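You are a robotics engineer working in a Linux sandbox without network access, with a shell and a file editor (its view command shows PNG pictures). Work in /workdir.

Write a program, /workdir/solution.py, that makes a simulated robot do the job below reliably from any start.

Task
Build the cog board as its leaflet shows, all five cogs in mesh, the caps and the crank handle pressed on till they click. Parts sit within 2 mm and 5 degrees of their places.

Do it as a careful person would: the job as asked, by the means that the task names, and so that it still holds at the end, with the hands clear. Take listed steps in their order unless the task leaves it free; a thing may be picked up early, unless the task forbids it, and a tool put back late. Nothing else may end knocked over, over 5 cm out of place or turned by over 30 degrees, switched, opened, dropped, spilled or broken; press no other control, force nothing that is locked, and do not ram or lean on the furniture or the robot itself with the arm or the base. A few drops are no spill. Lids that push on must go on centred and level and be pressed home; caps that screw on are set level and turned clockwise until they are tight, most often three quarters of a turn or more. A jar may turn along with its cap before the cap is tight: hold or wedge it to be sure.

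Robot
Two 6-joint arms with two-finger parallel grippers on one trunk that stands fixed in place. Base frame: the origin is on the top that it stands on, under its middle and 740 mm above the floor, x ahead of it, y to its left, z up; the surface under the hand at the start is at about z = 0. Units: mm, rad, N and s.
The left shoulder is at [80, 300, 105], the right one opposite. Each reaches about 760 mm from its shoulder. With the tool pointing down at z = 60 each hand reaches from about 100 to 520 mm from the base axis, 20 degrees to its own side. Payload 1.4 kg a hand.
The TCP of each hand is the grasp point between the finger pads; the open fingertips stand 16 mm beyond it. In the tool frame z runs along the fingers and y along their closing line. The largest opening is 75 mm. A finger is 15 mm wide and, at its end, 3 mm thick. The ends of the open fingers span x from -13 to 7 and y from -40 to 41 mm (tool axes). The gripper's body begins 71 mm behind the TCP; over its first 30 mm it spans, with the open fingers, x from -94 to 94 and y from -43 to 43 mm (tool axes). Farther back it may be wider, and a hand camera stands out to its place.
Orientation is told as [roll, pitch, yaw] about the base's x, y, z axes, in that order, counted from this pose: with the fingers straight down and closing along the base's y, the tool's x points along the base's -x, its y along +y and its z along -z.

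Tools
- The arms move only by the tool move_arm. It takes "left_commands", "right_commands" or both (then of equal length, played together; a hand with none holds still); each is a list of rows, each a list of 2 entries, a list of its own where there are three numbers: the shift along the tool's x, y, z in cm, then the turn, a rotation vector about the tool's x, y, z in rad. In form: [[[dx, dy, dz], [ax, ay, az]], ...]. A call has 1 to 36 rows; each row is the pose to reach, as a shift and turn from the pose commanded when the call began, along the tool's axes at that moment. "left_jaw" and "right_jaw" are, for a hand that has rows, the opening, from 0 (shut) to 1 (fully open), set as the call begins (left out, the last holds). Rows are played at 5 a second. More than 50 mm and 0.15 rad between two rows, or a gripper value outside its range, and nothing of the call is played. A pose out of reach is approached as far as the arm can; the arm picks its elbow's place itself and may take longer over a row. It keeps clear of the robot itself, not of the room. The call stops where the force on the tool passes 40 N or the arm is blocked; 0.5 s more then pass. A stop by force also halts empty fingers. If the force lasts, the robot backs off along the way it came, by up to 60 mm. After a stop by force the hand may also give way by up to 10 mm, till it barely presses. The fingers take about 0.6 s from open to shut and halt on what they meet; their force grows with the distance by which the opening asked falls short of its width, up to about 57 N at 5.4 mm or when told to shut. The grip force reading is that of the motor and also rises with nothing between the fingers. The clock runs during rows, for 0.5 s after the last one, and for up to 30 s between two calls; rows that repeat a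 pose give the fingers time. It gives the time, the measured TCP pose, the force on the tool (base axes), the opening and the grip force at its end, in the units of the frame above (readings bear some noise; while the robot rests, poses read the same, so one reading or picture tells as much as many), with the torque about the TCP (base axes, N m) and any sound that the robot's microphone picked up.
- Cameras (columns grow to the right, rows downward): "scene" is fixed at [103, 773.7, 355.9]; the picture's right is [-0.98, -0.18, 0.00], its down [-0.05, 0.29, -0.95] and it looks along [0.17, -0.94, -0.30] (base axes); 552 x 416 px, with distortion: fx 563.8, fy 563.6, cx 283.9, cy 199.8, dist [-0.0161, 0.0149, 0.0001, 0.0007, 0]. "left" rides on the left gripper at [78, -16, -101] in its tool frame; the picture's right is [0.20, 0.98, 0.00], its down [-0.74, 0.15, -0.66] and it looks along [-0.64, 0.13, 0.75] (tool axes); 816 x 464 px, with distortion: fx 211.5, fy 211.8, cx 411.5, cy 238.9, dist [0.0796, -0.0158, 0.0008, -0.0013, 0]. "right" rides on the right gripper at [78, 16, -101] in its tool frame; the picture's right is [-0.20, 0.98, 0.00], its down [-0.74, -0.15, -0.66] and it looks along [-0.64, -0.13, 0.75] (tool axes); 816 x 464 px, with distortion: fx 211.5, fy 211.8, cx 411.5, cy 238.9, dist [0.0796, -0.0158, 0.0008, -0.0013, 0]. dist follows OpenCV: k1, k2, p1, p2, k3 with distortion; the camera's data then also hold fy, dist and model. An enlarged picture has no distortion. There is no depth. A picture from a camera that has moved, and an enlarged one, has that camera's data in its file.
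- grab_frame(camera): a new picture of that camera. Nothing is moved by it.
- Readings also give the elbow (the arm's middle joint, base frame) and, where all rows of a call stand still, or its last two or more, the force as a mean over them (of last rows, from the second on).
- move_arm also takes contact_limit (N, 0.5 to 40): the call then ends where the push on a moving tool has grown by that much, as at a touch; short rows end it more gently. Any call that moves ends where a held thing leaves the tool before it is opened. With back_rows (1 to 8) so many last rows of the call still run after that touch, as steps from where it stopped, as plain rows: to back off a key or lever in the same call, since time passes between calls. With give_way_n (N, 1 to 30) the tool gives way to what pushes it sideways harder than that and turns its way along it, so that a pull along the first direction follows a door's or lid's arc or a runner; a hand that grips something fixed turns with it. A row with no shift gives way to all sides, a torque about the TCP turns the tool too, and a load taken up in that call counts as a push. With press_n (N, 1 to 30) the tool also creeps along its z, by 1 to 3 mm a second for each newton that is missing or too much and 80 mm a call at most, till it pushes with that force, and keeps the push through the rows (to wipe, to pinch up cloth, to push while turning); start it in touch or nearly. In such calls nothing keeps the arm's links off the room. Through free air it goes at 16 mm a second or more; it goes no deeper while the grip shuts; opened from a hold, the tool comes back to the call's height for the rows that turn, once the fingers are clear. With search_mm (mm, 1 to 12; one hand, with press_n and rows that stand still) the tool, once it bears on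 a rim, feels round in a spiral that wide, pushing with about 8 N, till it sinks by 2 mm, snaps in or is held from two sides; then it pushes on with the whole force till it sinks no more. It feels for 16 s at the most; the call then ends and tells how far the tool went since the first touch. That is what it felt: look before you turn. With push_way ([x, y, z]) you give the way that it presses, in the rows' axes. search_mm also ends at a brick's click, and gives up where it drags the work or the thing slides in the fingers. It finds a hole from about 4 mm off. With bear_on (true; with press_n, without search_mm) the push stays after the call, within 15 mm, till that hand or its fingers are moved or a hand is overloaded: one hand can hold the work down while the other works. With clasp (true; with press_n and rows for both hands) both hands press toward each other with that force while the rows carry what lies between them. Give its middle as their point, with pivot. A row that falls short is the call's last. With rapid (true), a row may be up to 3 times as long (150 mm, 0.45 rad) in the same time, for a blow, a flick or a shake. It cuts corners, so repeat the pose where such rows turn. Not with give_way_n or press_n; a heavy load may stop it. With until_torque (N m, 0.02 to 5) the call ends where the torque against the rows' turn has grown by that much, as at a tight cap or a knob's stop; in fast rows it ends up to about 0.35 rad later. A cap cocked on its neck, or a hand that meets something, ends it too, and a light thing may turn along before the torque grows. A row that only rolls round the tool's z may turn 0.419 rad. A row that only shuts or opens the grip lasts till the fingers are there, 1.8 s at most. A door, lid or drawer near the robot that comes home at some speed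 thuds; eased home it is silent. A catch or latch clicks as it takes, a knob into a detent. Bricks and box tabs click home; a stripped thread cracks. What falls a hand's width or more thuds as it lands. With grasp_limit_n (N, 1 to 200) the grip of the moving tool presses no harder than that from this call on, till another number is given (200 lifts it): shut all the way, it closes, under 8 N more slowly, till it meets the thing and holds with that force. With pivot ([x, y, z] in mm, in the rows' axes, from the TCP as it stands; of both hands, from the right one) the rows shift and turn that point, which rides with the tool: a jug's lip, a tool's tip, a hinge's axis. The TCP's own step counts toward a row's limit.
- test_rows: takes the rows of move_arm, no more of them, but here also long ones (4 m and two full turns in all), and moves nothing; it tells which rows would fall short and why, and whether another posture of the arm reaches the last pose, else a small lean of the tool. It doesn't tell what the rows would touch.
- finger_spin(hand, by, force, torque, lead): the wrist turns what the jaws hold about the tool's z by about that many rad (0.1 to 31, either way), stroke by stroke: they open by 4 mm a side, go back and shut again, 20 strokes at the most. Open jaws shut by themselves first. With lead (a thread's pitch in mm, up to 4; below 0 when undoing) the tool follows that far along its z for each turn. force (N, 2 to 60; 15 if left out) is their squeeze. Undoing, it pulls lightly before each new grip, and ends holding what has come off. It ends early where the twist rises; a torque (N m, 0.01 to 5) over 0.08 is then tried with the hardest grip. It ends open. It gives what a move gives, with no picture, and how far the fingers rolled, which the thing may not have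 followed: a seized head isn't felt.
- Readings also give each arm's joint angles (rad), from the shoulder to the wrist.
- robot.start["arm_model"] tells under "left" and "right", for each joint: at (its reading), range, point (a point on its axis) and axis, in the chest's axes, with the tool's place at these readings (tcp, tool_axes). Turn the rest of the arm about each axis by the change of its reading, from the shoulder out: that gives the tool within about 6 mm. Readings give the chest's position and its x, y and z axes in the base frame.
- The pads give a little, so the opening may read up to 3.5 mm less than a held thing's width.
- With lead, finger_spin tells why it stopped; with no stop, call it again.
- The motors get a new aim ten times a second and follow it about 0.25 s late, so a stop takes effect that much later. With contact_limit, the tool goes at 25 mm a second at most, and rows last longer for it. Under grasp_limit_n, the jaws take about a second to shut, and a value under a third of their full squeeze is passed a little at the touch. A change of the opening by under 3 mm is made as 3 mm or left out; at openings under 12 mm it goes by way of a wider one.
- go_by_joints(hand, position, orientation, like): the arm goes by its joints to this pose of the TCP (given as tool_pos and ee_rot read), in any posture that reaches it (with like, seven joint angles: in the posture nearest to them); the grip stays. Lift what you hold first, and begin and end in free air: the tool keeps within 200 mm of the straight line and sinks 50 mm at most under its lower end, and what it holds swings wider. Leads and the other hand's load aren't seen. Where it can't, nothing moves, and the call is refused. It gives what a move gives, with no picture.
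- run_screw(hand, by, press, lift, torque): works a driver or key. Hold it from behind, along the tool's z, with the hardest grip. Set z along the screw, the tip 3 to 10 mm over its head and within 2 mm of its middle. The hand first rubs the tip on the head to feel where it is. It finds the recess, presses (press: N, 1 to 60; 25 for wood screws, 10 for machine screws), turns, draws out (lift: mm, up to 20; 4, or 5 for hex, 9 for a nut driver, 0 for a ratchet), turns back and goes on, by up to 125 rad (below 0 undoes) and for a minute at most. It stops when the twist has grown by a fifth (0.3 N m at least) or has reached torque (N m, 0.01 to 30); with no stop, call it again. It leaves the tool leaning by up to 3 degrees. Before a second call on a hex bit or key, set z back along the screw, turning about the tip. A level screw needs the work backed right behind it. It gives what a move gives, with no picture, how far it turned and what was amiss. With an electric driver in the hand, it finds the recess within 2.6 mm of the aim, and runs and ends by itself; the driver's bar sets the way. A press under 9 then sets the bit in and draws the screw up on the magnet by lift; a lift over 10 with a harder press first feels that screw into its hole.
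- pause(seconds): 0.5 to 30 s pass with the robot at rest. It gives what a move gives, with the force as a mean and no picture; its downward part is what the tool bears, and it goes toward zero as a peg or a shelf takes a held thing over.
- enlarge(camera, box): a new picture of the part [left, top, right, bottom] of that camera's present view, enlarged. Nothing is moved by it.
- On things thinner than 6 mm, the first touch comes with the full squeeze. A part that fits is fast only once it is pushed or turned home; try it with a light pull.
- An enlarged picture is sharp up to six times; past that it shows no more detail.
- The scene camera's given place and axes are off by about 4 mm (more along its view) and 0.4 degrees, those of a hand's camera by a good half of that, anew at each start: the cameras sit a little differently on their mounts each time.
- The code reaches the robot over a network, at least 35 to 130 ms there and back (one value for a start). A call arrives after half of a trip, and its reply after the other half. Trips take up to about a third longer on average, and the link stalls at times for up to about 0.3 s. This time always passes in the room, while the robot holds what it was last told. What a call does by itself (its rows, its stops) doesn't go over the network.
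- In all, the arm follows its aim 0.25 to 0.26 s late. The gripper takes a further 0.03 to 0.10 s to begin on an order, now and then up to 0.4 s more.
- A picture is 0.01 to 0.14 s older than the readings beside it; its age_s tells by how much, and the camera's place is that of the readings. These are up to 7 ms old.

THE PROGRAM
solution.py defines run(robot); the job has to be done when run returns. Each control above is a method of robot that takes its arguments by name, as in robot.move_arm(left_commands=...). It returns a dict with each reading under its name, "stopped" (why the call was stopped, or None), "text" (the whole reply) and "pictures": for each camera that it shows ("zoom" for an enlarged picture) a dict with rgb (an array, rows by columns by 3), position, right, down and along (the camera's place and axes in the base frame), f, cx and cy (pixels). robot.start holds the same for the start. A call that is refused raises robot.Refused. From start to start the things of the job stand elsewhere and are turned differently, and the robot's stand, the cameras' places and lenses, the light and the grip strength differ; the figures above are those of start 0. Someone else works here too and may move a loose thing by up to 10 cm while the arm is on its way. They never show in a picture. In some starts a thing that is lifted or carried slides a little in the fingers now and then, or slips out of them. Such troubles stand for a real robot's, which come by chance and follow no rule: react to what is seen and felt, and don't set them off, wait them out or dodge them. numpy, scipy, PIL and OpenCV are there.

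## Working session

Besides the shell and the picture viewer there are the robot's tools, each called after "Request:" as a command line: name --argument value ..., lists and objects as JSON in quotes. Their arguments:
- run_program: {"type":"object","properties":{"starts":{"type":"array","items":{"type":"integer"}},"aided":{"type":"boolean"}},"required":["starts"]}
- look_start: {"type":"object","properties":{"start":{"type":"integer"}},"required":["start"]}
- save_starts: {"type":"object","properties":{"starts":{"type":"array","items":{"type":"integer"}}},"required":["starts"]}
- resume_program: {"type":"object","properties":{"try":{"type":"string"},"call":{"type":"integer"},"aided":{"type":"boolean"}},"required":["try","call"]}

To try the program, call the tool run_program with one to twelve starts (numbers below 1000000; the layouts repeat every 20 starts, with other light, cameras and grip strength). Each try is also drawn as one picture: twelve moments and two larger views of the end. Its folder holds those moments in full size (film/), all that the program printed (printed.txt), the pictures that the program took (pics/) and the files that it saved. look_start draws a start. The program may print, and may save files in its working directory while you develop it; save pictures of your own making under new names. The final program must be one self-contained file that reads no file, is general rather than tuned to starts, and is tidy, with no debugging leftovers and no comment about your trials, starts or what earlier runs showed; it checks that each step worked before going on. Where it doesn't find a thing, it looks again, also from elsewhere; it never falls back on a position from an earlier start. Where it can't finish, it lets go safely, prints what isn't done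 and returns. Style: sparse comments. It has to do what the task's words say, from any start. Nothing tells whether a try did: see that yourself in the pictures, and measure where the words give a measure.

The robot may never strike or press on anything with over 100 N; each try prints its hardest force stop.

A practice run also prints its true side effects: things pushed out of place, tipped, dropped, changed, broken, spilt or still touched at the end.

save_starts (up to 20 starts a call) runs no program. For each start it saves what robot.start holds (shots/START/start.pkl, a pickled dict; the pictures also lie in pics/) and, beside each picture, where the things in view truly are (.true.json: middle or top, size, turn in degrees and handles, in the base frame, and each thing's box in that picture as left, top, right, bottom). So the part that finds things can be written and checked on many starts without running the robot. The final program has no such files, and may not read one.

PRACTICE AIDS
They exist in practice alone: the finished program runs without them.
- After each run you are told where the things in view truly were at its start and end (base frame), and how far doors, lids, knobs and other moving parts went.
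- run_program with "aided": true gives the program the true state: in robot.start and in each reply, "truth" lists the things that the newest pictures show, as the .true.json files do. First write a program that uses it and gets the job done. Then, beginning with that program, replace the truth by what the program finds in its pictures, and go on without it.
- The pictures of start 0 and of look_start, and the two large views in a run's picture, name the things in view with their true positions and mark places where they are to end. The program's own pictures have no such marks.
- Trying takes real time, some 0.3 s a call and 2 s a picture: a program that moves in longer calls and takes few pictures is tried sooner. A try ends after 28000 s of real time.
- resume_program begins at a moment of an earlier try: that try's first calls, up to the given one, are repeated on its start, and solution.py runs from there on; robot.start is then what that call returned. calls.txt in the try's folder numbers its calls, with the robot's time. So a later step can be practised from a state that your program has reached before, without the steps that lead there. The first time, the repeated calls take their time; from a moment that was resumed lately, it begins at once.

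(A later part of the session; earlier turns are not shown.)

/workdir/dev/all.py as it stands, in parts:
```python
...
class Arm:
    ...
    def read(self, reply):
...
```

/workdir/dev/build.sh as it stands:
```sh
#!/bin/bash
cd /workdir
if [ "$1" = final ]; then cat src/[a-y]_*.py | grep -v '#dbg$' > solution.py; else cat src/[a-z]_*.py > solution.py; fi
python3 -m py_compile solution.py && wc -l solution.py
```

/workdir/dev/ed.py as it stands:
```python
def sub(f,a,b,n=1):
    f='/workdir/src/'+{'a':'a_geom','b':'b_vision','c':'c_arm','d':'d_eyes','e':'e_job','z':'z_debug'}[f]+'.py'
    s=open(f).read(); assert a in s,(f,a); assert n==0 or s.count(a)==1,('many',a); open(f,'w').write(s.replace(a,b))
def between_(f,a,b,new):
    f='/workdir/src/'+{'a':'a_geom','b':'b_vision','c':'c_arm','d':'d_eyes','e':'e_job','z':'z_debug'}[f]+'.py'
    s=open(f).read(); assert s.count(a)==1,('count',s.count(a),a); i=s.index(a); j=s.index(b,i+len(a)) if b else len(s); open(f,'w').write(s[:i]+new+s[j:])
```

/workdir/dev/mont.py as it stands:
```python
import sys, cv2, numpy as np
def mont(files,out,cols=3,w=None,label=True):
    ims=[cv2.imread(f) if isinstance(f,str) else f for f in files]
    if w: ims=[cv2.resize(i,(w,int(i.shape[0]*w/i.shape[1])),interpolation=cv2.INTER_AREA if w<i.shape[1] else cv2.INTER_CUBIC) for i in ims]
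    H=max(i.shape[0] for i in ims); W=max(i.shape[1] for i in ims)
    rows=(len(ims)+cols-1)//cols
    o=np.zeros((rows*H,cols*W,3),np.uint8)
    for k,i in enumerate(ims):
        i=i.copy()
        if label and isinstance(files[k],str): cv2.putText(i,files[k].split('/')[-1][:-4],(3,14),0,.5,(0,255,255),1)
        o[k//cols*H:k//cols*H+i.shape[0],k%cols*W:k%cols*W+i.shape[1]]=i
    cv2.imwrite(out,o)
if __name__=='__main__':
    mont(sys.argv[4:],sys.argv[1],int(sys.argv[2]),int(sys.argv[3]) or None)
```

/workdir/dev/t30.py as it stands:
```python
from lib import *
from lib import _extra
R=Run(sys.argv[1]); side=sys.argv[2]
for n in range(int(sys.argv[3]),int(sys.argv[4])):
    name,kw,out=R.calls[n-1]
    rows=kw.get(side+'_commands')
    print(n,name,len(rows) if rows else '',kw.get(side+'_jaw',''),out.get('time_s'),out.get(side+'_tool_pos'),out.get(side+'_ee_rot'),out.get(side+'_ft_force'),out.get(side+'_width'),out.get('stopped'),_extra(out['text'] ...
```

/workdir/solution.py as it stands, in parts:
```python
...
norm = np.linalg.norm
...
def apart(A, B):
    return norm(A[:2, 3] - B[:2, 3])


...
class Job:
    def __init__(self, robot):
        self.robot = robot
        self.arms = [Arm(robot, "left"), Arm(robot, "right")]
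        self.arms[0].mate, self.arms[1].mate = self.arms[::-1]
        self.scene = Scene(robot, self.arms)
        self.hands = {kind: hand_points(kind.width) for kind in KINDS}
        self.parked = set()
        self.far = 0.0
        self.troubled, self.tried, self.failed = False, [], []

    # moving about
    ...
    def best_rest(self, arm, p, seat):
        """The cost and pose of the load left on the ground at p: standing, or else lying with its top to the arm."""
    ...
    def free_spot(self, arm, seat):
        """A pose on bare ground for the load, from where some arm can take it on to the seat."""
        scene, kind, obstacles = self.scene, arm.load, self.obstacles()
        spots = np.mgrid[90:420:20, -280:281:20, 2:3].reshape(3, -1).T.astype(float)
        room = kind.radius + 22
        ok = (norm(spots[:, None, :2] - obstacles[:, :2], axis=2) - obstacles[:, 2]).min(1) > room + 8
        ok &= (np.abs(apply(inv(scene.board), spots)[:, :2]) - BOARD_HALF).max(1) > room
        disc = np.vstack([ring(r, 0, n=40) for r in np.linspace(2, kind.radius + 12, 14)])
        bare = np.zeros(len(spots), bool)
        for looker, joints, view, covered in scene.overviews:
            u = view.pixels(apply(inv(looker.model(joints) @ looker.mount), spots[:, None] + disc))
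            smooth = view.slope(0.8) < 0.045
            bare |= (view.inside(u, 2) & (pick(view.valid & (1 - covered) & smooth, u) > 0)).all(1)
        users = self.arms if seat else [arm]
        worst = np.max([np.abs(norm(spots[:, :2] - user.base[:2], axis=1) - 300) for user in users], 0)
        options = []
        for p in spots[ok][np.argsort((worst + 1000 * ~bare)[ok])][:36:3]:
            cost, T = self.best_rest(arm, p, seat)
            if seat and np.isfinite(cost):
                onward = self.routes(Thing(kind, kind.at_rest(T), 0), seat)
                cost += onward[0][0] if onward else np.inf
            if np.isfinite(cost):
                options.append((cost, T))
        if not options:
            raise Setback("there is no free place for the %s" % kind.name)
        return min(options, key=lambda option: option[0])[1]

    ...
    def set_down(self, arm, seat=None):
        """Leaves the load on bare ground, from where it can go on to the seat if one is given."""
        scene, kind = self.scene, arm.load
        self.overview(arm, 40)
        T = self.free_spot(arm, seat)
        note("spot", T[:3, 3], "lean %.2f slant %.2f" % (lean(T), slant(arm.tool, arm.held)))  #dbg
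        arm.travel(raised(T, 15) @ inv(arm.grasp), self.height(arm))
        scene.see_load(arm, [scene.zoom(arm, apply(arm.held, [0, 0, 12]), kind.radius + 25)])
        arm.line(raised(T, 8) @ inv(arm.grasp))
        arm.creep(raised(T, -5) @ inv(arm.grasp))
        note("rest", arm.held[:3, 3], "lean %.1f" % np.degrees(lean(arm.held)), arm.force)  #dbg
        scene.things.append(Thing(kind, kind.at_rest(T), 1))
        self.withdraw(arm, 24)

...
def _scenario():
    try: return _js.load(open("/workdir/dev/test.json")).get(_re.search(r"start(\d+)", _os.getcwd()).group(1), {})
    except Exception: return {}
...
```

```bash
cd /workdir; grep -A48 "TESTDROP blue" runs/033_start102/log.txt | cut -c1-170; ls runs/033_start102 | grep blue | head -20
```

```text
[100 140s] TESTDROP blue cog [360.14  41.25 115.  ] 0
[102 142s] SETBACK test drop
[109 151s] board left False [39 48  0] [39 48  0] doubt 2.5 surprise 1.8 [0.39 0.43 0.95]
[109 151s] board left False [37 48  0] [38 48  0] doubt 10.0 surprise 0.6 [0.59 0.56 1.42]
[111 154s] board left True [186  83 103] [192  83 106] doubt 2.5 surprise 1.0 [0.29 0.07 0.27]
[113 156s] board left False [5 0 0] [9 0 0] doubt 2.8 surprise 0.4 [1.19 0.99 1.01]
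[113 156s] board left False [7 0 0] [7 0 0] doubt 10.1 surprise 0.6 [3.11 2.35 1.95]
[113 156s] board left False [59  6  5] [161  37  84] doubt 46.7 surprise 2.7 [1.14 0.24 0.79]
[113 156s] board left False [56  0 12] [151   0 102] doubt 46.7 surprise 2.8 [0.94 0.23 0.77]
[113 156s] route blue cog 4.3 right 0 0.42 [472.92   4.28   2.3 ]
[117 163s] measure blue cog 0.99 [542] [463.88  13.61  14.12] lean 0.2 [0.02 0.07 0.12]
[117 163s] route blue cog 3.6 right 0 0.42 [463.88  13.61  14.12]
[120 165s] measure blue cog 0.97 [539] [463.94  13.28  15.29] lean 0.1 [0.02 0.06 0.13]
[122 168s] measure blue cog 0.94 [400] [463.48  12.01  15.05] lean 0.0 [0.03 0.04 0.12]
[126 172s] grip blue cog 0.00 [ 9.48  0.28 30.62]
[126 172s] SETBACK the grip on the blue cog failed
[130 178s] route blue cog 3.7 right 75 0.42 [463.48  12.01  15.05]
[133 181s] measure blue cog 0.98 [538] [463.48  13.93  13.92] lean 0.2 [0.02 0.07 0.14]
[135 184s] measure blue cog 0.94 [396] [462.57  13.9   14.87] lean 0.4 [0.03 0.04 0.12]
[139 188s] grip blue cog 0.00 [ 9.4   0.75 30.29]
[139 188s] SETBACK the grip on the blue cog failed
[143 195s] route blue cog 3.8 left 0 0.42 [462.57  13.9   14.87]
[147 202s] measure blue cog 0.98 [523] [462.36  13.8   11.57] lean 0.4 [0.03 0.07 0.14]
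[149 205s] measure blue cog 0.94 [429] [461.43  13.99  11.37] lean 0.6 [0.03 0.04 0.13]
[153 209s] grip blue cog 0.00 [ 9.8   0.17 30.08]
[153 209s] SETBACK the grip on the blue cog failed
[157 215s] route blue cog 3.9 left 285 0.42 [461.43  13.99  11.37]
[160 218s] measure blue cog 0.98 [526] [461.61  13.44  10.54] lean 0.6 [0.03 0.07 0.14]
[162 222s] measure blue cog 0.93 [403] [461.57  13.69  11.61] lean 0.5 [0.03 0.04 0.13]
[165 225s] grip blue cog 0.00 [ 9.09 -0.14 28.59]
[165 225s] SETBACK the grip on the blue cog failed
[169 231s] route blue cog 4.7 right 30 0.42 [461.57  13.69  11.61]
[173 239s] measure blue cog 0.98 [530] [463.31  13.18  13.67] lean 0.2 [0.03 0.07 0.14]
[175 242s] measure blue cog 0.95 [443] [462.52  11.94  13.64] lean 0.2 [0.03 0.04 0.12]
[179 246s] grip blue cog 0.00 [ 9.9  -0.09 30.47]
[179 246s] SETBACK the grip on the blue cog failed
[183 252s] route blue cog 5.2 right 75 0.42 [462.52  11.94  13.64]
[186 256s] measure blue cog 0.97 [536] [463.89  14.14  14.2 ] lean 0.1 [0.02 0.07 0.13]
[188 259s] measure blue cog 0.94 [404] [462.63  14.09  14.74] lean 0.4 [0.03 0.04 0.12]
[195 265s] grip blue cog 0.00 [ 9.31  0.11 29.62]
[195 265s] SETBACK the grip on the blue cog failed
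[199 271s] route blue cog 5.3 right 0 0.42 [462.63  14.09  14.74]
[202 275s] measure blue cog 0.98 [535] [463.71  13.63  14.02] lean 0.2 [0.03 0.07 0.13]
[204 278s] measure blue cog 0.94 [404] [463.07  11.97  14.37] lean 0.7 [0.03 0.04 0.12]
[209 283s] grip blue cog 0.00 [ 9.17  0.06 29.66]
[209 283s] SETBACK the grip on the blue cog failed
[213 289s] route blue cog 5.3 left 330 0.42 [463.07  11.97  14.37]
[217 298s] measure blue cog 0.98 [520] [461.17  14.05  10.3 ] lean 0.6 [0.03 0.07 0.13]
[219 301s] measure blue cog 0.91 [391] [461.3   14.01  10.79] lean 0.5 [0.03 0.04 0.13]
d093_24_blue.jpg
d095_25_blue.jpg
d117_28_blue.jpg
d120_29_blue.jpg
d122_30_blue.jpg
d133_31_blue.jpg
d135_32_blue.jpg
d147_33_blue.jpg
d149_34_blue.jpg
d160_35_blue.jpg
d162_36_blue.jpg
d173_37_blue.jpg
d175_38_blue.jpg
d186_39_blue.jpg
d188_40_blue.jpg
d202_41_blue.jpg
d204_42_blue.jpg
d217_43_blue.jpg
d219_44_blue.jpg
d230_45_blue.jpg
```

```bash
cd /workdir; grep -A200 "TESTDROP handle" runs/033_start101/log.txt | grep -v -E "board|pin " | cut -c1-150 | head -70
```

```text
[349 428s] TESTDROP handle [ 390.79 -336.78  100.  ] 0.80
[351 431s] SETBACK test drop
[358 442s] route handle 17.3 right 0 -0.20 [ 271.73 -326.08   11.  ]
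[361 446s] measure handle 0.97 [235] [ 268.05 -321.84   14.66] lean 89.6 [0.05 0.29 0.45]
[363 449s] measure handle 0.96 [282] [ 267.97 -322.82   14.01] lean 89.9 [0.06 0.29 0.52]
[366 452s] grip handle 16.60 [30.27  3.2  14.16]
[372 456s] spot [ 110.   -120.      9.45] lean 1.37 slant 1.37
[374 463s] load handle 0.97 [178] surprise 1.3 [-0.85 -0.24  0.67  0.04 -0.61 -0.25] [0.07 0.2  0.41]
[376 466s] rest [ 109.99 -120.53    6.  ] lean 79.1 [ 1.2 -1.1  5.1]
[381 471s] route handle 11.8 right 315 -0.62 [ 110.   -120.      9.45]
[384 473s] measure handle 0.97 [148] [ 118.3  -114.95    8.76] lean 89.8 [0.09 0.08 0.56]
[385 473s] route handle 16.0 right 135 0.42 [ 118.3  -114.95    8.76]
[389 483s] measure handle 0.98 [213] [ 120.87 -112.33    7.36] lean 89.1 [0.07 0.14 0.37]
[390 483s] route handle 18.7 right 135 0.15 [ 120.87 -112.33    7.36]
[393 484s] measure handle 0.98 [212] [ 120.49 -112.87    7.43] lean 89.2 [0.06 0.13 0.37]
[396 488s] measure handle 0.97 [252] [ 121.07 -113.      7.66] lean 89.0 [0.06 0.09 0.35]
[401 492s] grip handle 16.30 [-30.29   0.6   13.75]
[407 499s] spot [110.   -80.     9.47] lean 1.40 slant 1.40
[409 505s] load handle 0.92 [140] surprise 1.2 [-1.26  0.19  0.09  0.01  0.26 -0.5 ] [0.08 0.1  0.52]
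[411 508s] rest [109.29 -79.74   6.68] lean 80.3 [-0.7  0.   6. ]
[421 513s] route handle 17.2 right 75 0.00 [110.   -80.     9.47]
[424 514s] measure handle 0.98 [217] [106.78 -80.45   8.05] lean 88.6 [0.06 0.14 0.36]
[427 517s] measure handle 0.97 [262] [106.56 -80.6    8.03] lean 88.9 [0.06 0.09 0.31]
[429 520s] grip handle 16.60 [-30.38   0.19  10.06]
[435 524s] spot [110.  -80.   10.5] lean 1.55 slant 1.55
[437 530s] load handle 0.97 [150] surprise 1.0 [-1.01  0.11 -0.45  0.03 -0.13 -0.34] [0.07 0.1  0.39]
[439 532s] rest [110.4  -80.65   8.03] lean 88.6 [ 1.5 -1.   6.4]
[447 537s] route handle 19.0 right 75 0.00 [110.  -80.   10.5]
[450 539s] measure handle 0.98 [213] [116.24 -83.07   8.04] lean 88.4 [0.07 0.13 0.39]
[453 542s] measure handle 0.97 [261] [116.49 -83.19   7.93] lean 89.0 [0.06 0.09 0.31]
[455 544s] grip handle 16.30 [-31.17  -0.03   8.93]
[466 548s] spot [110.   -80.    10.52] lean 1.55 slant 1.55
[468 555s] load handle 0.94 [146] surprise 0.5 [-0.55 -0.03 -0.29  0.03 -0.08 -0.04] [0.07 0.11 0.41]
[470 557s] rest [109.49 -80.1    7.89] lean 88.6 [0.2 0.5 5.8]
[478 562s] route handle 19.0 right 75 0.00 [110.   -80.    10.52]
[481 564s] measure handle 0.98 [215] [109.64 -80.8    7.6 ] lean 88.5 [0.06 0.14 0.37]
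[484 566s] measure handle 0.98 [261] [109.77 -80.88   8.25] lean 88.8 [0.06 0.09 0.29]
[487 570s] grip handle 16.30 [-30.14  -0.53   9.67]
[498 574s] spot [110.   -80.    10.48] lean 1.55 slant 1.55
[500 580s] load handle 0.97 [147] surprise 0.3 [-0.26  0.05  0.2   0.02 -0.03 -0.17] [0.07 0.1  0.37]
[502 583s] rest [109.81 -79.28   8.18] lean 88.8 [-0.3  1.3  5.6]
[510 588s] route handle 19.0 right 75 0.00 [110.   -80.    10.48]
[513 589s] measure handle 0.98 [213] [110.08 -80.95   7.49] lean 88.5 [0.06 0.13 0.38]
[516 592s] measure handle 0.97 [260] [109.29 -80.13   8.25] lean 88.8 [0.06 0.09 0.31]
[518 595s] grip handle 16.30 [-30.73  -0.01   9.47]
[524 598s] spot [110.   -80.    10.54] lean 1.55 slant 1.55
[526 604s] load handle 0.97 [144] surprise 0.4 [-0.46  0.06  0.06  0.   -0.07 -0.17] [0.07 0.1  0.4 ]
[528 607s] rest [110.74 -79.73   8.04] lean 88.8 [-1.1 -0.1  6.2]
[536 612s] route handle 19.0 right 75 0.00 [110.   -80.    10.54]
[539 613s] measure handle 0.98 [212] [110.04 -80.56   7.56] lean 88.6 [0.06 0.14 0.38]
[542 616s] measure handle 0.98 [260] [110.58 -80.48   8.17] lean 88.8 [0.06 0.09 0.31]
[548 622s] grip handle 16.30 [-31.91  -0.08   8.6 ]
[559 626s] spot [110.   -80.    10.63] lean 1.56 slant 1.56
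[561 632s] load handle 0.95 [141] surprise 0.4 [-0.34  0.06  0.15  0.01 -0.11 -0.2 ] [0.07 0.11 0.42]
[563 635s] rest [109.72 -79.92   8.42] lean 89.1 [-0.1  0.6  5.7]
[571 640s] route handle 19.1 right 75 0.00 [110.   -80.    10.63]
[574 641s] measure handle 0.98 [215] [110.12 -80.79   7.91] lean 88.6 [0.06 0.14 0.37]
[577 644s] measure handle 0.98 [261] [109.4  -80.5    8.01] lean 88.8 [0.06 0.09 0.31]
[579 647s] grip handle 16.30 [-31.47   0.02  11.  ]
[585 651s] spot [110.   -80.    10.34] lean 1.54 slant 1.54
[587 656s] load handle 0.97 [143] surprise 0.6 [-0.39  0.04 -0.38  0.01 -0.25 -0.19] [0.07 0.11 0.42]
[589 659s] rest [109.61 -80.53   7.8 ] lean 88.3 [0.8 1.3 7.9]
[597 664s] route handle 18.9 right 75 0.00 [110.   -80.    10.34]
[600 666s] measure handle 0.98 [217] [109.62 -82.11   7.65] lean 88.5 [0.06 0.14 0.36]
[603 669s] measure handle 0.97 [262] [108.65 -81.56   8.16] lean 88.7 [0.06 0.09 0.31]
[605 671s] grip handle 16.30 [-30.2    0.45   9.41]
[611 675s] spot [110.   -80.    10.43] lean 1.55 slant 1.55
[613 681s] load handle 0.97 [148] surprise 0.5 [-0.34  0.06 -0.38 -0.01 -0.12 -0.17] [0.07 0.1  0.38]
[615 684s] rest [110.26 -80.71   7.86] lean 88.3 [-0.5 -0.5  7. ]
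[623 689s] route handle 19.0 right 75 0.00 [110.   -80.    10.43]
```

```bash
cd /workdir; python3 dev/mont.py /tmp/m.png 3 520 runs/033_start102/d117_28_blue.jpg runs/033_start102/d122_30_blue.jpg runs/033_start102/d147_33_blue.jpg $(ls runs/033_start101/d*purple.jpg | sed -n '5p;7p;10p'); python3 - <<'EOF'
import re,glob
# height of parts as measured before a grip, over the runs
for d in sorted(glob.glob('/workdir/runs/02[3-9]*')+glob.glob('/workdir/runs/03*')):
    try: L=open(d+'/log.txt').read()
    except: continue
    if 'grip on' in L: print(d, L.count('grip on'))
EOF
```

```text
/workdir/runs/033_start102 9
```

View /tmp/m.png

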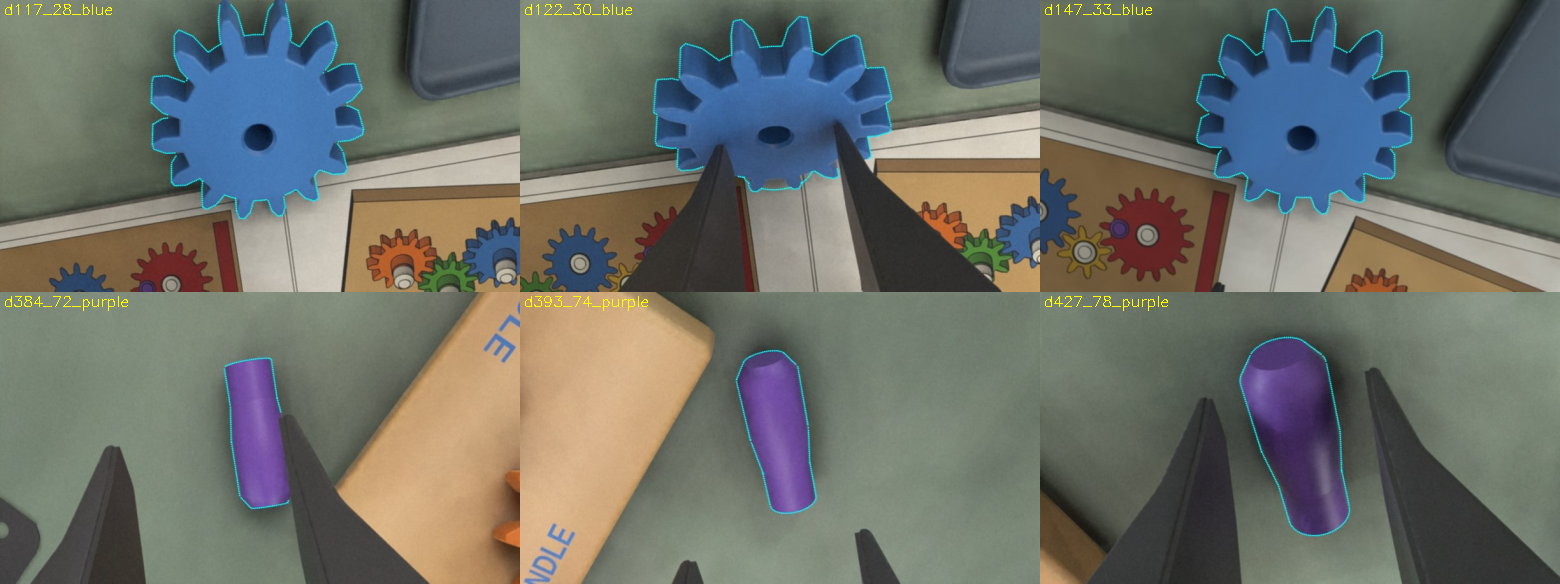

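```bash
cd /workdir/dev; python3 - <<'EOF'
from ed import *
sub('e','''        users = self.arms if seat else [arm]
        worst = np.max([np.abs(norm(spots[:, :2] - user.base[:2], axis=1) - 300) for user in users], 0)
        options = []
        for p in spots[ok][np.argsort((worst + 1000 * ~bare)[ok])][:36:3]:
            cost, T = self.best_rest(arm, p, seat)
''','''        spots, bare = spots[ok], bare[ok]
        own, other = (np.abs(norm(spots[:, :2] - user.base[:2], axis=1) - 310) for user in (arm, arm.mate))
        options = []
        for k in {k for off in (own, np.maximum(own, other)) for k in np.argsort(off + 1000 * ~bare)[:36:3]}:
            cost, T = self.best_rest(arm, spots[k], seat)
            cost += 10 * (not bare[k]) + 2 * sum(apart(T, used) < 40 for used in self.rests)
''')
sub('e','''        self.troubled, self.tried, self.failed = False, [], []
''','''        self.troubled, self.tried, self.failed, self.rests = False, [], [], []
''')
sub('e','''        T = self.free_spot(arm, seat)
''','''        T = self.free_spot(arm, seat)
        self.rests.append(T)
''')
import json
t=json.load(open('test.json'))
t['121']={"drop":{"6":[0.0,90,1.1,0],"10":[0.0,100,0.8,0]}}
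t['122']={"drop":{"8":[0.0,85,1.1,1.57],"10":[0.0,100,0.8,-1.57]}}
t['123']={"drop":{"5":[0.0,85,1.1,-1.0],"10":[0.0,95,0.9,3.1]}}
t['128']={"drop":{"9":[0.0,85,1.1,0.5],"10":[0.0,95,0.9,1.0]}}
json.dump(t,open('test.json','w'))
EOF
cd ..; dev/build.sh; python3 -c "import ast;ast.parse(open('solution.py').read())"; grep -h "spot \[" runs/02[4-9]*/log.txt runs/030*/log.txt | wc -l;  grep -l "spot \[" runs/02[4-9]*/log.txt runs/030*/log.txt
```

```text
1957 solution.py
10
runs/024_start1008/log.txt
runs/024_start1013/log.txt
runs/025_start104/log.txt
runs/025_start105/log.txt
runs/026_start203/log.txt
runs/026_start210/log.txt
runs/027_start228/log.txt
runs/028_start106/log.txt
runs/030_start303/log.txt
```

Request:
run_program --starts '[121,122,123,128]'

```text
start 121: the program ran to its end; ended at 616 s after 493 calls; force stops 0; side effects: none; picture: runs/034_start121/film.png
truly, at the start (base frame, mm): cog board middle [240.0, 20.0, 29.0], turned -90.0 degrees; red cog middle [225.0, 300.0, 17.0], turned 142.0 degrees; yellow cog middle [205.0, -265.0, 17.0], turned -146.0 degrees; blue cog middle [355.0, 295.0, 17.0], turned 68.0 degrees; green cog middle [222.0, -353.0, 17.0], turned -72.0 degrees; orange cog middle [296.0, -263.0, 17.0], turned 2.0 degrees; white peg cap middle [200.0, 387.0, 13.0], turned -90.0 degrees; white peg cap middle [260.0, 387.0, 13.0], turned -90.0 degrees; white peg cap middle [320.0, 387.0, 13.0], turned -90.0 degrees; white peg cap middle [308.0, -352.0, 13.0], turned -82.0 degrees; white peg cap middle [377.0, -247.0, 13.0], turned -82.0 degrees; purple crank handle middle [389.0, -336.0, 27.0], turned -82.0 degrees; small cog tray middle [296.0, -303.0, 6.0], turned -82.0 degrees; big cog tray middle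 [290.0, 325.0, 6.0], turned -90.0 degrees; cog board leaflet middle [552.0, 176.0, 133.0], turned -88.0 degrees
truly, at the end (base frame, mm): cog board middle [240.0, 20.0, 29.0], turned -90.0 degrees; red cog middle [231.0, 111.0, 34.0], turned -90.0 degrees; yellow cog middle [259.0, 57.0, 34.0], turned -28.0 degrees; blue cog middle [232.0, 9.0, 34.0], turned 20.0 degrees; green cog middle [264.0, -43.0, 34.0], turned 66.0 degrees; orange cog middle [236.0, -91.0, 34.0], turned 40.0 degrees; white peg cap middle [260.0, 57.0, 57.0], turned 158.0 degrees; white peg cap middle [231.0, 111.0, 57.0], turned -172.0 degrees; white peg cap middle [232.0, 9.0, 57.0], turned -124.0 degrees; white peg cap middle [236.0, -92.0, 57.0], turned -11.0 degrees; white peg cap middle [264.0, -43.0, 57.0], turned -92.0 degrees; purple crank handle middle [87.0, -102.0, 9.0], turned 105.0 degrees; big cog tray middle [291.0, 323.0, 6.0], turned -90.0 degrees; small cog tray middle [296.0, -303.0, 6.0], turned -82.0 degrees; cog board leaflet middle [552.0, 176.0, 133.0], turned -88.0 degrees
scenario {'drop': {'6': [0.0, 90, 1.1, 0], '10': [0.0, 100, 0.8, 0]}}
the red cog is not between the fingers
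test drop
the cap has slipped out
test drop
the handle has slipped out
the right arm was stopped: out of reach
the right arm was stopped: out of reach
the right arm was stopped: out of reach
the right arm was stopped: out of reach
the right arm was stopped: out of reach
the right arm was stopped: out of reach
the right arm was stopped: out of reach
the right arm was stopped: out of reach
the right arm was stopped: out of reach
the right arm was stopped: out of reach
the right arm was stopped: out of reach
the right arm was stopped: out of reach
the right arm was stopped: out of reach
the right arm was stopped: out of reach
the right arm was stopped: out of reach
the right arm was stopped: out of reach
the right arm was stopped: out of reach
Not done: handle
calls 493 cpu 33

start 122: the program ran to its end; ended at 619 s after 438 calls; force stops 0; side effects: none; picture: runs/034_start122/film.png
truly, at the start (base frame, mm): cog board middle [290.0, -130.0, 29.0], turned -90.0 degrees; red cog middle [275.0, 150.0, 17.0], turned 142.0 degrees; yellow cog middle [259.0, -473.0, 17.0], turned 162.0 degrees; blue cog middle [405.0, 145.0, 17.0], turned 68.0 degrees; green cog middle [149.0, -405.0, 13.0], turned 4.0 degrees; orange cog middle [353.0, -406.0, 17.0], turned -1.0 degrees; white peg cap middle [250.0, 237.0, 13.0], turned -90.0 degrees; white peg cap middle [310.0, 237.0, 13.0], turned -90.0 degrees; white peg cap middle [370.0, 237.0, 13.0], turned -90.0 degrees; white peg cap middle [360.0, -496.0, 13.0], turned -85.0 degrees; white peg cap middle [435.0, -395.0, 13.0], turned -85.0 degrees; purple crank handle middle [443.0, -484.0, 27.0], turned -85.0 degrees; big cog tray middle [340.0, 175.0, 6.0], turned -90.0 degrees; small cog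 tray middle [351.0, -447.0, 6.0], turned -85.0 degrees; cog board leaflet middle [595.0, 16.0, 133.0], turned -93.0 degrees
truly, at the end (base frame, mm): cog board middle [290.0, -130.0, 29.0], turned -90.0 degrees; red cog middle [281.0, -39.0, 34.0], turned -91.0 degrees; yellow cog middle [310.0, -93.0, 34.0], turned -74.0 degrees; blue cog middle [281.0, -141.0, 34.0], turned 47.0 degrees; green cog middle [313.0, -193.0, 34.0], turned 173.0 degrees; orange cog middle [285.0, -242.0, 34.0], turned 41.0 degrees; white peg cap middle [310.0, -93.0, 57.0], turned -151.0 degrees; white peg cap middle [282.0, -141.0, 57.0], turned -139.0 degrees; white peg cap middle [281.0, -39.0, 57.0], turned -127.0 degrees; white peg cap middle [314.0, -193.0, 57.0], turned -36.0 degrees; white peg cap middle [286.0, -242.0, 57.0], turned -2.0 degrees; purple crank handle middle [280.0, -66.0, 56.0], turned 96.0 degrees; small cog tray middle [351.0, -447.0, 6.0], turned -85.0 degrees; big cog tray middle [340.0, 175.0, 6.0], turned -90.0 degrees
scenario {'drop': {'8': [0.0, 85, 1.1, 1.57], '10': [0.0, 100, 0.8, -1.57]}}
test drop
the cap has slipped out
the right arm fell short of its aim
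the right arm was stopped: stopped in row 4 (right hand): the arm was blocked; the commanded pose is now the measured one
the right arm was stopped: stopped in row 15 (right hand): the arm was blocked; the commanded pose is now the measured one
the right arm was stopped: stopped in row 4 (right hand): the arm was blocked; the commanded pose is now the measured one
The cog board is built.
calls 438 cpu 31

start 123: the program ran to its end; ended at 614 s after 453 calls; force stops 0; side effects: none; picture: runs/034_start123/film.png
truly, at the start (base frame, mm): cog board middle [290.0, 120.0, 29.0], turned -90.0 degrees; red cog middle [275.0, 400.0, 17.0], turned 142.0 degrees; yellow cog middle [254.0, -150.0, 17.0], turned -151.0 degrees; blue cog middle [405.0, 395.0, 17.0], turned 68.0 degrees; green cog middle [274.0, -258.0, 17.0], turned -155.0 degrees; orange cog middle [344.0, -155.0, 17.0], turned -3.0 degrees; white peg cap middle [250.0, 487.0, 13.0], turned -90.0 degrees; white peg cap middle [310.0, 487.0, 13.0], turned -90.0 degrees; white peg cap middle [370.0, 487.0, 13.0], turned -90.0 degrees; white peg cap middle [348.0, -245.0, 13.0], turned -87.0 degrees; white peg cap middle [427.0, -146.0, 13.0], turned -87.0 degrees; purple crank handle middle [431.0, -236.0, 27.0], turned -87.0 degrees; small cog tray middle [341.0, -195.0, 6.0], turned -87.0 degrees; big cog tray middle [340.0, 425.0, 6.0], turned -90.0 degrees; cog board leaflet middle [598.0, 232.0, 133.0], turned -90.0 degrees
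truly, at the end (base frame, mm): cog board middle [290.0, 120.0, 29.0], turned -90.0 degrees; red cog middle [281.0, 211.0, 34.0], turned -92.0 degrees; yellow cog middle [309.0, 158.0, 34.0], turned -164.0 degrees; blue cog middle [281.0, 109.0, 34.0], turned 22.0 degrees; green cog middle [314.0, 57.0, 34.0], turned -80.0 degrees; orange cog middle [286.0, 9.0, 34.0], turned 13.0 degrees; white peg cap middle [281.0, 211.0, 57.0], turned -110.0 degrees; white peg cap middle [310.0, 157.0, 57.0], turned -131.0 degrees; white peg cap middle [314.0, 57.0, 57.0], turned -70.0 degrees; white peg cap middle [282.0, 109.0, 57.0], turned -64.0 degrees; purple crank handle middle [280.0, 185.0, 56.0], turned -53.0 degrees; big cog tray middle [340.0, 425.0, 6.0], turned -90.0 degrees; small cog tray middle [341.0, -195.0, 6.0], turned -87.0 degrees; cog board leaflet middle [598.0, 232.0, 133.0], turned -90.0 degrees
scenario {'drop': {'5': [0.0, 85, 1.1, -1.0], '10': [0.0, 95, 0.9, 3.1]}}
test drop
the cap has slipped out
the cap is not between the fingers
the cap is not where it was
test drop
the handle has slipped out
The cog board is built.
calls 453 cpu 37

start 128: the program ran to its end; ended at 636 s after 469 calls; force stops 0; side effects: none; picture: runs/034_start128/film.png
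truly, at the start (base frame, mm): cog board middle [240.0, 70.0, 29.0], turned -90.0 degrees; red cog middle [225.0, 350.0, 17.0], turned 142.0 degrees; yellow cog middle [221.0, -192.0, 17.0], turned -160.0 degrees; blue cog middle [355.0, 345.0, 17.0], turned 68.0 degrees; green cog middle [217.0, -282.0, 17.0], turned -86.0 degrees; orange cog middle [310.0, -211.0, 17.0], turned -12.0 degrees; white peg cap middle [200.0, 437.0, 13.0], turned -90.0 degrees; white peg cap middle [260.0, 437.0, 13.0], turned -90.0 degrees; white peg cap middle [320.0, 437.0, 13.0], turned -90.0 degrees; white peg cap middle [301.0, -301.0, 13.0], turned -96.0 degrees; white peg cap middle [393.0, -215.0, 13.0], turned -96.0 degrees; purple crank handle middle [384.0, -304.0, 27.0], turned -96.0 degrees; small cog tray middle [301.0, -251.0, 6.0], turned -96.0 degrees; big cog tray middle [290.0, 375.0, 6.0], turned -90.0 degrees; cog board leaflet middle [540.0, 172.0, 133.0], turned -91.0 degrees
truly, at the end (base frame, mm): cog board middle [322.0, 63.0, 29.0], turned -91.0 degrees; red cog middle [315.0, 154.0, 34.0], turned -92.0 degrees; yellow cog middle [342.0, 99.0, 34.0], turned -74.0 degrees; blue cog middle [314.0, 52.0, 34.0], turned 21.0 degrees; green cog middle [345.0, -1.0, 34.0], turned 22.0 degrees; orange cog middle [316.0, -49.0, 34.0], turned 14.0 degrees; white peg cap middle [343.0, 100.0, 57.0], turned -170.0 degrees; white peg cap middle [314.0, 52.0, 57.0], turned -163.0 degrees; white peg cap middle [315.0, 154.0, 57.0], turned -151.0 degrees; white peg cap middle [316.0, -49.0, 57.0], turned 97.0 degrees; white peg cap middle [345.0, -1.0, 57.0], turned -145.0 degrees; purple crank handle middle [314.0, 128.0, 56.0], turned 70.0 degrees; big cog tray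 middle [290.0, 375.0, 6.0], turned -90.0 degrees; small cog tray middle [301.0, -251.0, 6.0], turned -96.0 degrees; cog board leaflet middle [540.0, 172.0, 133.0], turned -91.0 degrees
scenario {'drop': {'9': [0.0, 85, 1.1, 0.5], '10': [0.0, 95, 0.9, 1.0]}}
the right arm was stopped: stopped in row 10 (right hand): the arm was blocked (forearm on something outside); the commanded pose is now the measured one
the right arm was stopped: stopped in row 9 (right hand): the arm was blocked; the commanded pose is now the measured one
test drop
the cap has slipped out
the cap is not between the fingers
the right arm was stopped: out of reach
test drop
the handle has slipped out
The cog board is built.
calls 469 cpu 51
```

```bash
cd /workdir; grep -A40 "TESTDROP handle" runs/034_start121/log.txt | grep -v -E "board|pin " | cut -c1-330 | head -34
```

```text
[389 490s] TESTDROP handle [ 390.62 -336.25  100.  ] 0.80
[391 494s] SETBACK test drop
[398 505s] route handle 16.9 right 315 -0.35 [ 299.97 -311.23   10.97]
[401 510s] measure handle 0.98 [232] [ 296.25 -311.7    14.47] lean 89.8 [0.08 0.25 0.43]
[403 514s] measure handle 0.97 [289] [ 295.15 -311.72   14.07] lean 89.8 [0.08 0.21 0.37]
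[405 516s] grip handle 16.30 [28.93 -4.21 20.33]
[412 522s] spot [110.   -80.     9.12] lean 1.22 slant 1.22
[415 533s] load handle 0.98 [197] surprise 2.5 [ 2.62 -0.32  1.04 -0.06  0.14 -0.37] [0.06 0.16 0.29]
[417 536s] rest [109.84 -81.06   7.74] lean 69.7 [-1.  -0.8  6.1]
[421 541s] route handle 8.9 right 195 -0.62 [110.   -80.     9.12]
[422 544s] REPLY None ['the right forearm leant on something, up to 6 N'] 32.40
[424 544s] measure handle 0.85 [146] [107.22 -91.44  10.93] lean 89.9 [0.09 0.09 0.58]
[424 544s] measure handle 0.51 [147] [  62.76 -101.19    9.02] lean 86.6 [0.14 0.29 1.11]
[424 544s] measure handle 0.97 [145] [107.29 -91.64  10.6 ] lean 89.8 [0.1  0.09 0.9 ]
[428 544s] route handle 16.3 left 15 0.42 [107.29 -91.64  10.6 ]
[429 546s] REPLY None ["right hand out of reach, approached as far as the arm can: row 7 (row 7: the arm would meet the robot's body; short by 9.0 mm and 0.122 rad)"] 74.90
[429 546s] SETBACK the right arm was stopped: out of reach
[433 551s] REPLY None ["right hand out of reach, approached as far as the arm can: row 2 (row 2: the arm would meet the robot's body; short by 3.0 mm and 0.14 rad)", 'the right forearm leant on something, up to 4 N'] 74.90
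[433 551s] SETBACK the right arm was stopped: out of reach
[434 552s] REPLY None ['the right forearm leant on something, up to 5 N'] 74.90
[437 555s] REPLY None ["right hand out of reach, approached as far as the arm can: row 2 (row 2: the arm would meet the robot's body; short by 2.0 mm and 0.14 rad)", 'the right forearm leant on something, up to 6 N'] 74.90
[437 555s] SETBACK the right arm was stopped: out of reach
[438 557s] REPLY None ['the right forearm leant on something, up to 7 N'] 74.90
[441 560s] REPLY None ["right hand out of reach, approached as far as the arm can: row 2 (row 2: the arm would meet the robot's body; short by 3.0 mm and 0.14 rad)", 'the right forearm leant on something, up to 7 N'] 74.90
[441 560s] SETBACK the right arm was stopped: out of reach
[442 561s] REPLY None ['the right forearm leant on something, up to 6 N'] 74.90
[445 564s] REPLY None ["right hand out of reach, approached as far as the arm can: row 1 (row 1: the arm would meet the robot's body; short by 1.0 mm and 0.052 rad)", 'the right forearm leant on something, up to 6 N'] 74.90
[445 564s] SETBACK the right arm was stopped: out of reach
[446 565s] REPLY None ['the right forearm leant on something, up to 6 N'] 74.90
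[449 568s] REPLY None ["right hand out of reach, approached as far as the arm can: row 2 (row 2: the arm would meet the robot's body; short by 3.0 mm and 0.157 rad)", 'the right forearm leant on something, up to 6 N'] 74.90
[449 568s] SETBACK the right arm was stopped: out of reach
[450 570s] REPLY None ['the right forearm leant on something, up to 9 N'] 74.90
[453 573s] REPLY None ["right hand out of reach, approached as far as the arm can: row 2 (row 2: the arm would meet the robot's body; short by 3.0 mm and 0.157 rad)", 'the right forearm leant on something, up to 8 N'] 74.90
[453 573s] SETBACK the right arm was stopped: out of reach
```

```bash
cd /workdir; grep -B4 -A2 -E "REPLY.*blocked|fell short" runs/034_start122/log.txt | grep -v -E "board|pin " | cut -c1-200; echo ------; grep -B5 -A2 -E "REPLY.*(blocked|reach)" runs/034_start128/log.txt | grep -v -E "pin " | cut -c1-220; grep -n -E "board .* False.*doubt (9|10)|=====" runs/034_start128/log.txt | cut -c1-120
```

```text
[314 424s] measure cap 0.76 [138] [ 428.22 -439.07   14.94] lean 99.4 [0.12 0.49 1.05]
[314 424s] measure cap 0.63 [140] [ 425.78 -428.79   16.36] lean 90.7 [0.1  0.47 1.2 ]
[314 424s] route cap 21.2 right 45 -0.20 [ 415.61 -440.45   16.68]
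[315 428s] REPLY None ['the right forearm leant on something, up to 17 N'] 33.70
[315 428s] SETBACK the right arm fell short of its aim
[316 430s] REPLY None ['the right forearm leant on something, up to 15 N'] 38.60
[319 435s] route cap 22.5 right 45 0.00 [ 415.61 -440.45   16.68]
--
[322 438s] measure cap 0.67 [136] [ 424.39 -441.71   22.41] lean 87.8 [0.08 0.69 2.08]
[322 438s] measure cap 0.67 [136] [ 424.28 -431.8    13.99] lean 73.5 [0.11 0.48 1.04]
[324 441s] measure cap 0.92 [184] [ 415.69 -441.69   14.89] lean 92.4 [0.08 0.1  0.33]
[326 444s] grip cap 18.50 [ 7.43 -0.91  8.59]
[327 445s] REPLY stopped in row 4 (right hand): the arm was blocked; the commanded pose is now the measured one ['the right forearm leant on something, up to 17 N', 'stops so far: 1', 'stopped in row 
[327 445s] SETBACK the right arm was stopped: stopped in row 4 (right hand): the arm was blocked; the commanded pose is now the measured one
[328 446s] REPLY None ['the right forearm leant on something, up to 6 N', 'stops so far: 1'] 18.30
--
[406 569s] REPLY None ['stops so far: 2'] 30.40
[407 570s] REPLY None ['stops so far: 2'] 30.40
[408 571s] REPLY None ['stops so far: 2'] 16.50
[408 571s] grip handle 16.50 [ 4.89  0.13 42.68]
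[409 575s] REPLY stopped in row 15 (right hand): the arm was blocked; the commanded pose is now the measured one ['the right forearm leant on something, up to 27 N', 'stops so far: 3', 'stopped in row
[409 575s] SETBACK the right arm was stopped: stopped in row 15 (right hand): the arm was blocked; the commanded pose is now the measured one
[410 576s] REPLY None ['stops so far: 3'] 16.50
[413 580s] REPLY stopped in row 4 (right hand): the arm was blocked; the commanded pose is now the measured one ['the right forearm leant on something, up to 11 N', 'stops so far: 4', 'stopped in row 
[413 580s] SETBACK the right arm was stopped: stopped in row 4 (right hand): the arm was blocked; the commanded pose is now the measured one
[414 581s] REPLY None ['stops so far: 4'] 16.40
------
[277 330s] press 10 [ -8.37 -11.71  49.36] [1.1 0.  8. ] []
[278 332s] REPLY None ['heard: snap'] 18.70
[278 332s] press 13 [ -8.54 -11.53  48.16] [-1.  -1.2 14.7] ['heard: snap']
[281 336s] ===== cap over the green cog
[281 336s] route cap 1.8 right 0 0.15 [ 396.43 -214.99    2.  ]
[283 344s] REPLY stopped in row 10 (right hand): the arm was blocked (forearm on something outside); the commanded pose is now the measured one ['the right forearm leant on something, up to 25 N', 'stops so far: 1', 'sto
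[283 344s] SETBACK the right arm was stopped: stopped in row 10 (right hand): the arm was blocked (forearm on something outside); the commanded pose is now the measured one
[284 345s] REPLY None ['stops so far: 1'] 38.60
--
[291 355s] REPLY None ['the right forearm leant on something, up to 7 N', 'stops so far: 1'] 34.60
[292 355s] measure cap 0.92 [176] [ 392.61 -215.87    5.45] lean 0.4 [0.06 0.08 0.33]
[293 356s] REPLY None ['stops so far: 1'] 34.60
[294 357s] REPLY None ['stops so far: 1'] 18.50
[294 357s] grip cap 18.50 [ 1.38 -0.56 18.07]
[295 359s] REPLY stopped in row 9 (right hand): the arm was blocked; the commanded pose is now the measured one ['the right forearm leant on something, up to 11 N', 'stops so far: 2', 'stopped in row 9 (right hand): the 
[295 359s] SETBACK the right arm was stopped: stopped in row 9 (right hand): the arm was blocked; the commanded pose is now the measured one
[296 361s] REPLY None ['stops so far: 2'] 18.50
--
[352 441s] REPLY None ['stops so far: 2'] 18.50
[353 441s] board right True [76 11  0] [82 11  0] doubt 2.7 surprise 0.9 [0.3  0.19 0.5 ]
[353 441s] spot [130.   -60.     4.89] lean 0.29 slant 0.91
[354 454s] REPLY None ['stops so far: 2'] 18.50
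[355 454s] load cap 0.93 [82] surprise 1.6 [-0.47  0.16  1.02 -0.08  0.92  1.2 ] [0.15 0.07 0.66]
[356 455s] REPLY None ["right hand out of reach, approached as far as the arm can: row 1 (row 1: the arm would meet the robot's body; short by 1.0 mm and 0.052 rad)", 'stops so far: 2'] 18.50
[356 455s] SETBACK the right arm was stopped: out of reach
[357 457s] REPLY None ['stops so far: 2'] 18.50
31:[36 50s] ===== red cog
59:[68 90s] ===== yellow cog
105:[112 133s] ===== blue cog
130:[137 166s] ===== green cog
161:[171 205s] ===== orange cog
187:[197 235s] ===== cap over the red cog
206:[222 268s] ===== cap over the yellow cog
224:[250 300s] ===== cap over the blue cog
244:[281 336s] ===== cap over the green cog
286:[314 382s] ===== cap over the orange cog
305:[331 411s] board right False [46  0  4] [46  0  4] doubt 10.1 surprise 0.4 [0.48 0.4  1.11]
387:[394 512s] ===== handle
406:[411 543s] board right False [46  0  0] [47  0  0] doubt 10.0 surprise 0.1 [0.47 0.36 0.98]
```

```bash
cd /workdir; for d in runs/*; do if [ -f $d/log.txt ]; then n=$(grep -c -E "leant|lean on|rubb|struck|bump" $d/log.txt); [ $n -gt 0 ] && echo $d $n $(grep -o -E "(left|right) [a-z ]+ leant on [a-z' ]+, up to [0-9]+ N" $d/log.txt | sort -t' ' -k9 -n | tail -2 | tr '\n' ';'); fi; done; ls runs | wc -l; cd dev; python3 t30.py 034_start128 right 281 297 | cut -c1-200;  python3 t30.py 034_start122 right 404 415 | cut -c1-200
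```

```text
runs/023_start102 1 right forearm leant on something, up to 15 N;
runs/023_start104 12 right forearm leant on something, up to 81 N;right forearm leant on something, up to 86 N;
runs/034_start121 32 right forearm leant on something, up to 9 N;right forearm leant on something, up to 9 N;
runs/034_start122 7 right forearm leant on something, up to 6 N;right forearm leant on something, up to 6 N;
runs/034_start128 3 right forearm leant on something, up to 25 N;right forearm leant on something, up to 7 N;
98
281 move_arm   336.3 [229.2, -415.2, 141.7] [-0.012, 0.061, -0.569] [-1.1, -0.2, 0.0] 75.0 None []
282 move_arm   341.0 [229.3, -415.2, 141.7] [-0.012, 0.061, -0.569] [0.3, 0.9, -0.9] 75.0 None []
283 move_arm 10 0.4533333333333333 343.5 [383.9, -227.9, 110.4] [0.009, -0.071, 0.023] [-1.8, 0.3, 0.0] 33.6 stopped in row 10 (right hand): the arm was blocked (forearm on something outside); the com
284 move_arm 4 0.5146666666666667 344.9 [384.0, -228.1, 110.4] [0.01, -0.071, 0.024] [0.0, 0.2, 0.5] 38.6 None ['stops so far: 1']
285 move_arm 4  346.3 [384.0, -227.9, 115.0] [0.01, -0.071, 0.024] [-2.5, -0.8, -1.4] 38.6 None ['stops so far: 1']
286 go_by_joints   347.1 [384.0, -228.2, 114.9] [0.009, -0.071, 0.023] [-0.4, 0.3, -0.7] 38.6 None ['stops so far: 1']
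287 move_arm 6 1.0 348.9 [261.5, -261.0, 142.8] [0.022, 0.052, 0.236] [0.8, 0.4, 1.1] 74.5 None ['stops so far: 1']
288 move_arm 12 0.4533333333333333 352.0 [394.8, -218.6, 107.6] [0.052, -0.127, 1.084] [-3.5, -1.4, -1.1] 34.6 None ['stops so far: 1']
289 grab_frame   None None None None None None ['taken']
290 enlarge   None None None None None None ['5.10 times; it has an f, cx and cy of its own']
291 move_arm 9  354.7 [393.4, -216.3, 26.8] [0.049, -0.131, 1.082] [0.0, -0.1, 1.8] 34.6 None ['the right forearm leant on something, up to 7 N', 'stops so far: 1']
292 enlarge   None None None None None None ['5.03 times; it has an f, cx and cy of its own']
293 move_arm 2  355.8 [393.6, -216.9, 20.8] [0.049, -0.128, 1.091] [-0.7, 0.6, 1.8] 34.6 None ['stops so far: 1']
294 move_arm 4 0.0 357.2 [393.7, -216.7, 20.9] [0.049, -0.129, 1.091] [0.5, 0.0, 0.4] 18.5 None ['stops so far: 1']
295 move_arm 17  359.4 [392.9, -217.9, 89.3] [0.049, -0.127, 1.089] [-0.1, -0.2, 1.2] 18.5 stopped in row 9 (right hand): the arm was blocked; the commanded pose is now the measured one ['the right fo
296 move_arm 4 0.0 360.8 [393.6, -217.3, 89.1] [0.047, -0.129, 1.091] [0.3, 0.2, 1.3] 18.5 None ['stops so far: 2']
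404 move_arm 1  567.2 [441.9, -489.3, 48.8] [0.031, -0.159, -1.577] [-0.6, -0.7, 0.1] 30.4 None ['stops so far: 2']
405 move_arm 1  568.0 [444.3, -491.0, 51.6] [0.04, -0.164, -1.571] [-1.2, 1.2, -0.7] 30.4 None ['stops so far: 2']
406 move_arm 1  568.9 [443.9, -490.9, 51.1] [0.037, -0.168, -1.567] [1.2, -0.4, 0.7] 30.4 None ['stops so far: 2']
407 move_arm 1  569.7 [442.7, -490.3, 50.0] [0.033, -0.164, -1.568] [1.4, -0.9, -0.1] 30.4 None ['stops so far: 2']
408 move_arm 4 0.0 571.2 [442.8, -490.1, 50.0] [0.033, -0.164, -1.568] [-0.1, -0.2, 0.5] 16.5 None ['stops so far: 2']
409 move_arm 19  574.8 [442.6, -485.0, 121.0] [-0.192, -0.628, -1.525] [0.1, 0.1, -0.7] 16.5 stopped in row 15 (right hand): the arm was blocked; the commanded pose is now the measured one ['the right
410 move_arm 4 0.0 576.3 [442.8, -483.2, 120.1] [-0.189, -0.614, -1.525] [-0.6, 0.4, -1.0] 16.5 None ['stops so far: 3']
411 move_arm 4  577.7 [442.8, -483.2, 120.1] [-0.189, -0.614, -1.525] [0.3, -0.2, 0.0] 16.5 None ['stops so far: 3']
412 go_by_joints   578.6 [442.7, -483.5, 120.1] [-0.189, -0.616, -1.525] [0.5, 0.2, 1.2] 16.5 None ['stops so far: 3']
413 move_arm 25  579.9 [438.2, -482.7, 119.7] [-0.147, -0.633, -1.557] [-1.2, 0.0, 0.9] 16.4 stopped in row 4 (right hand): the arm was blocked; the commanded pose is now the measured one ['the right 
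414 move_arm 4 0.0 581.3 [438.1, -482.7, 119.7] [-0.147, -0.633, -1.557] [-0.7, 0.2, -0.4] 16.4 None ['stops so far: 4']
```

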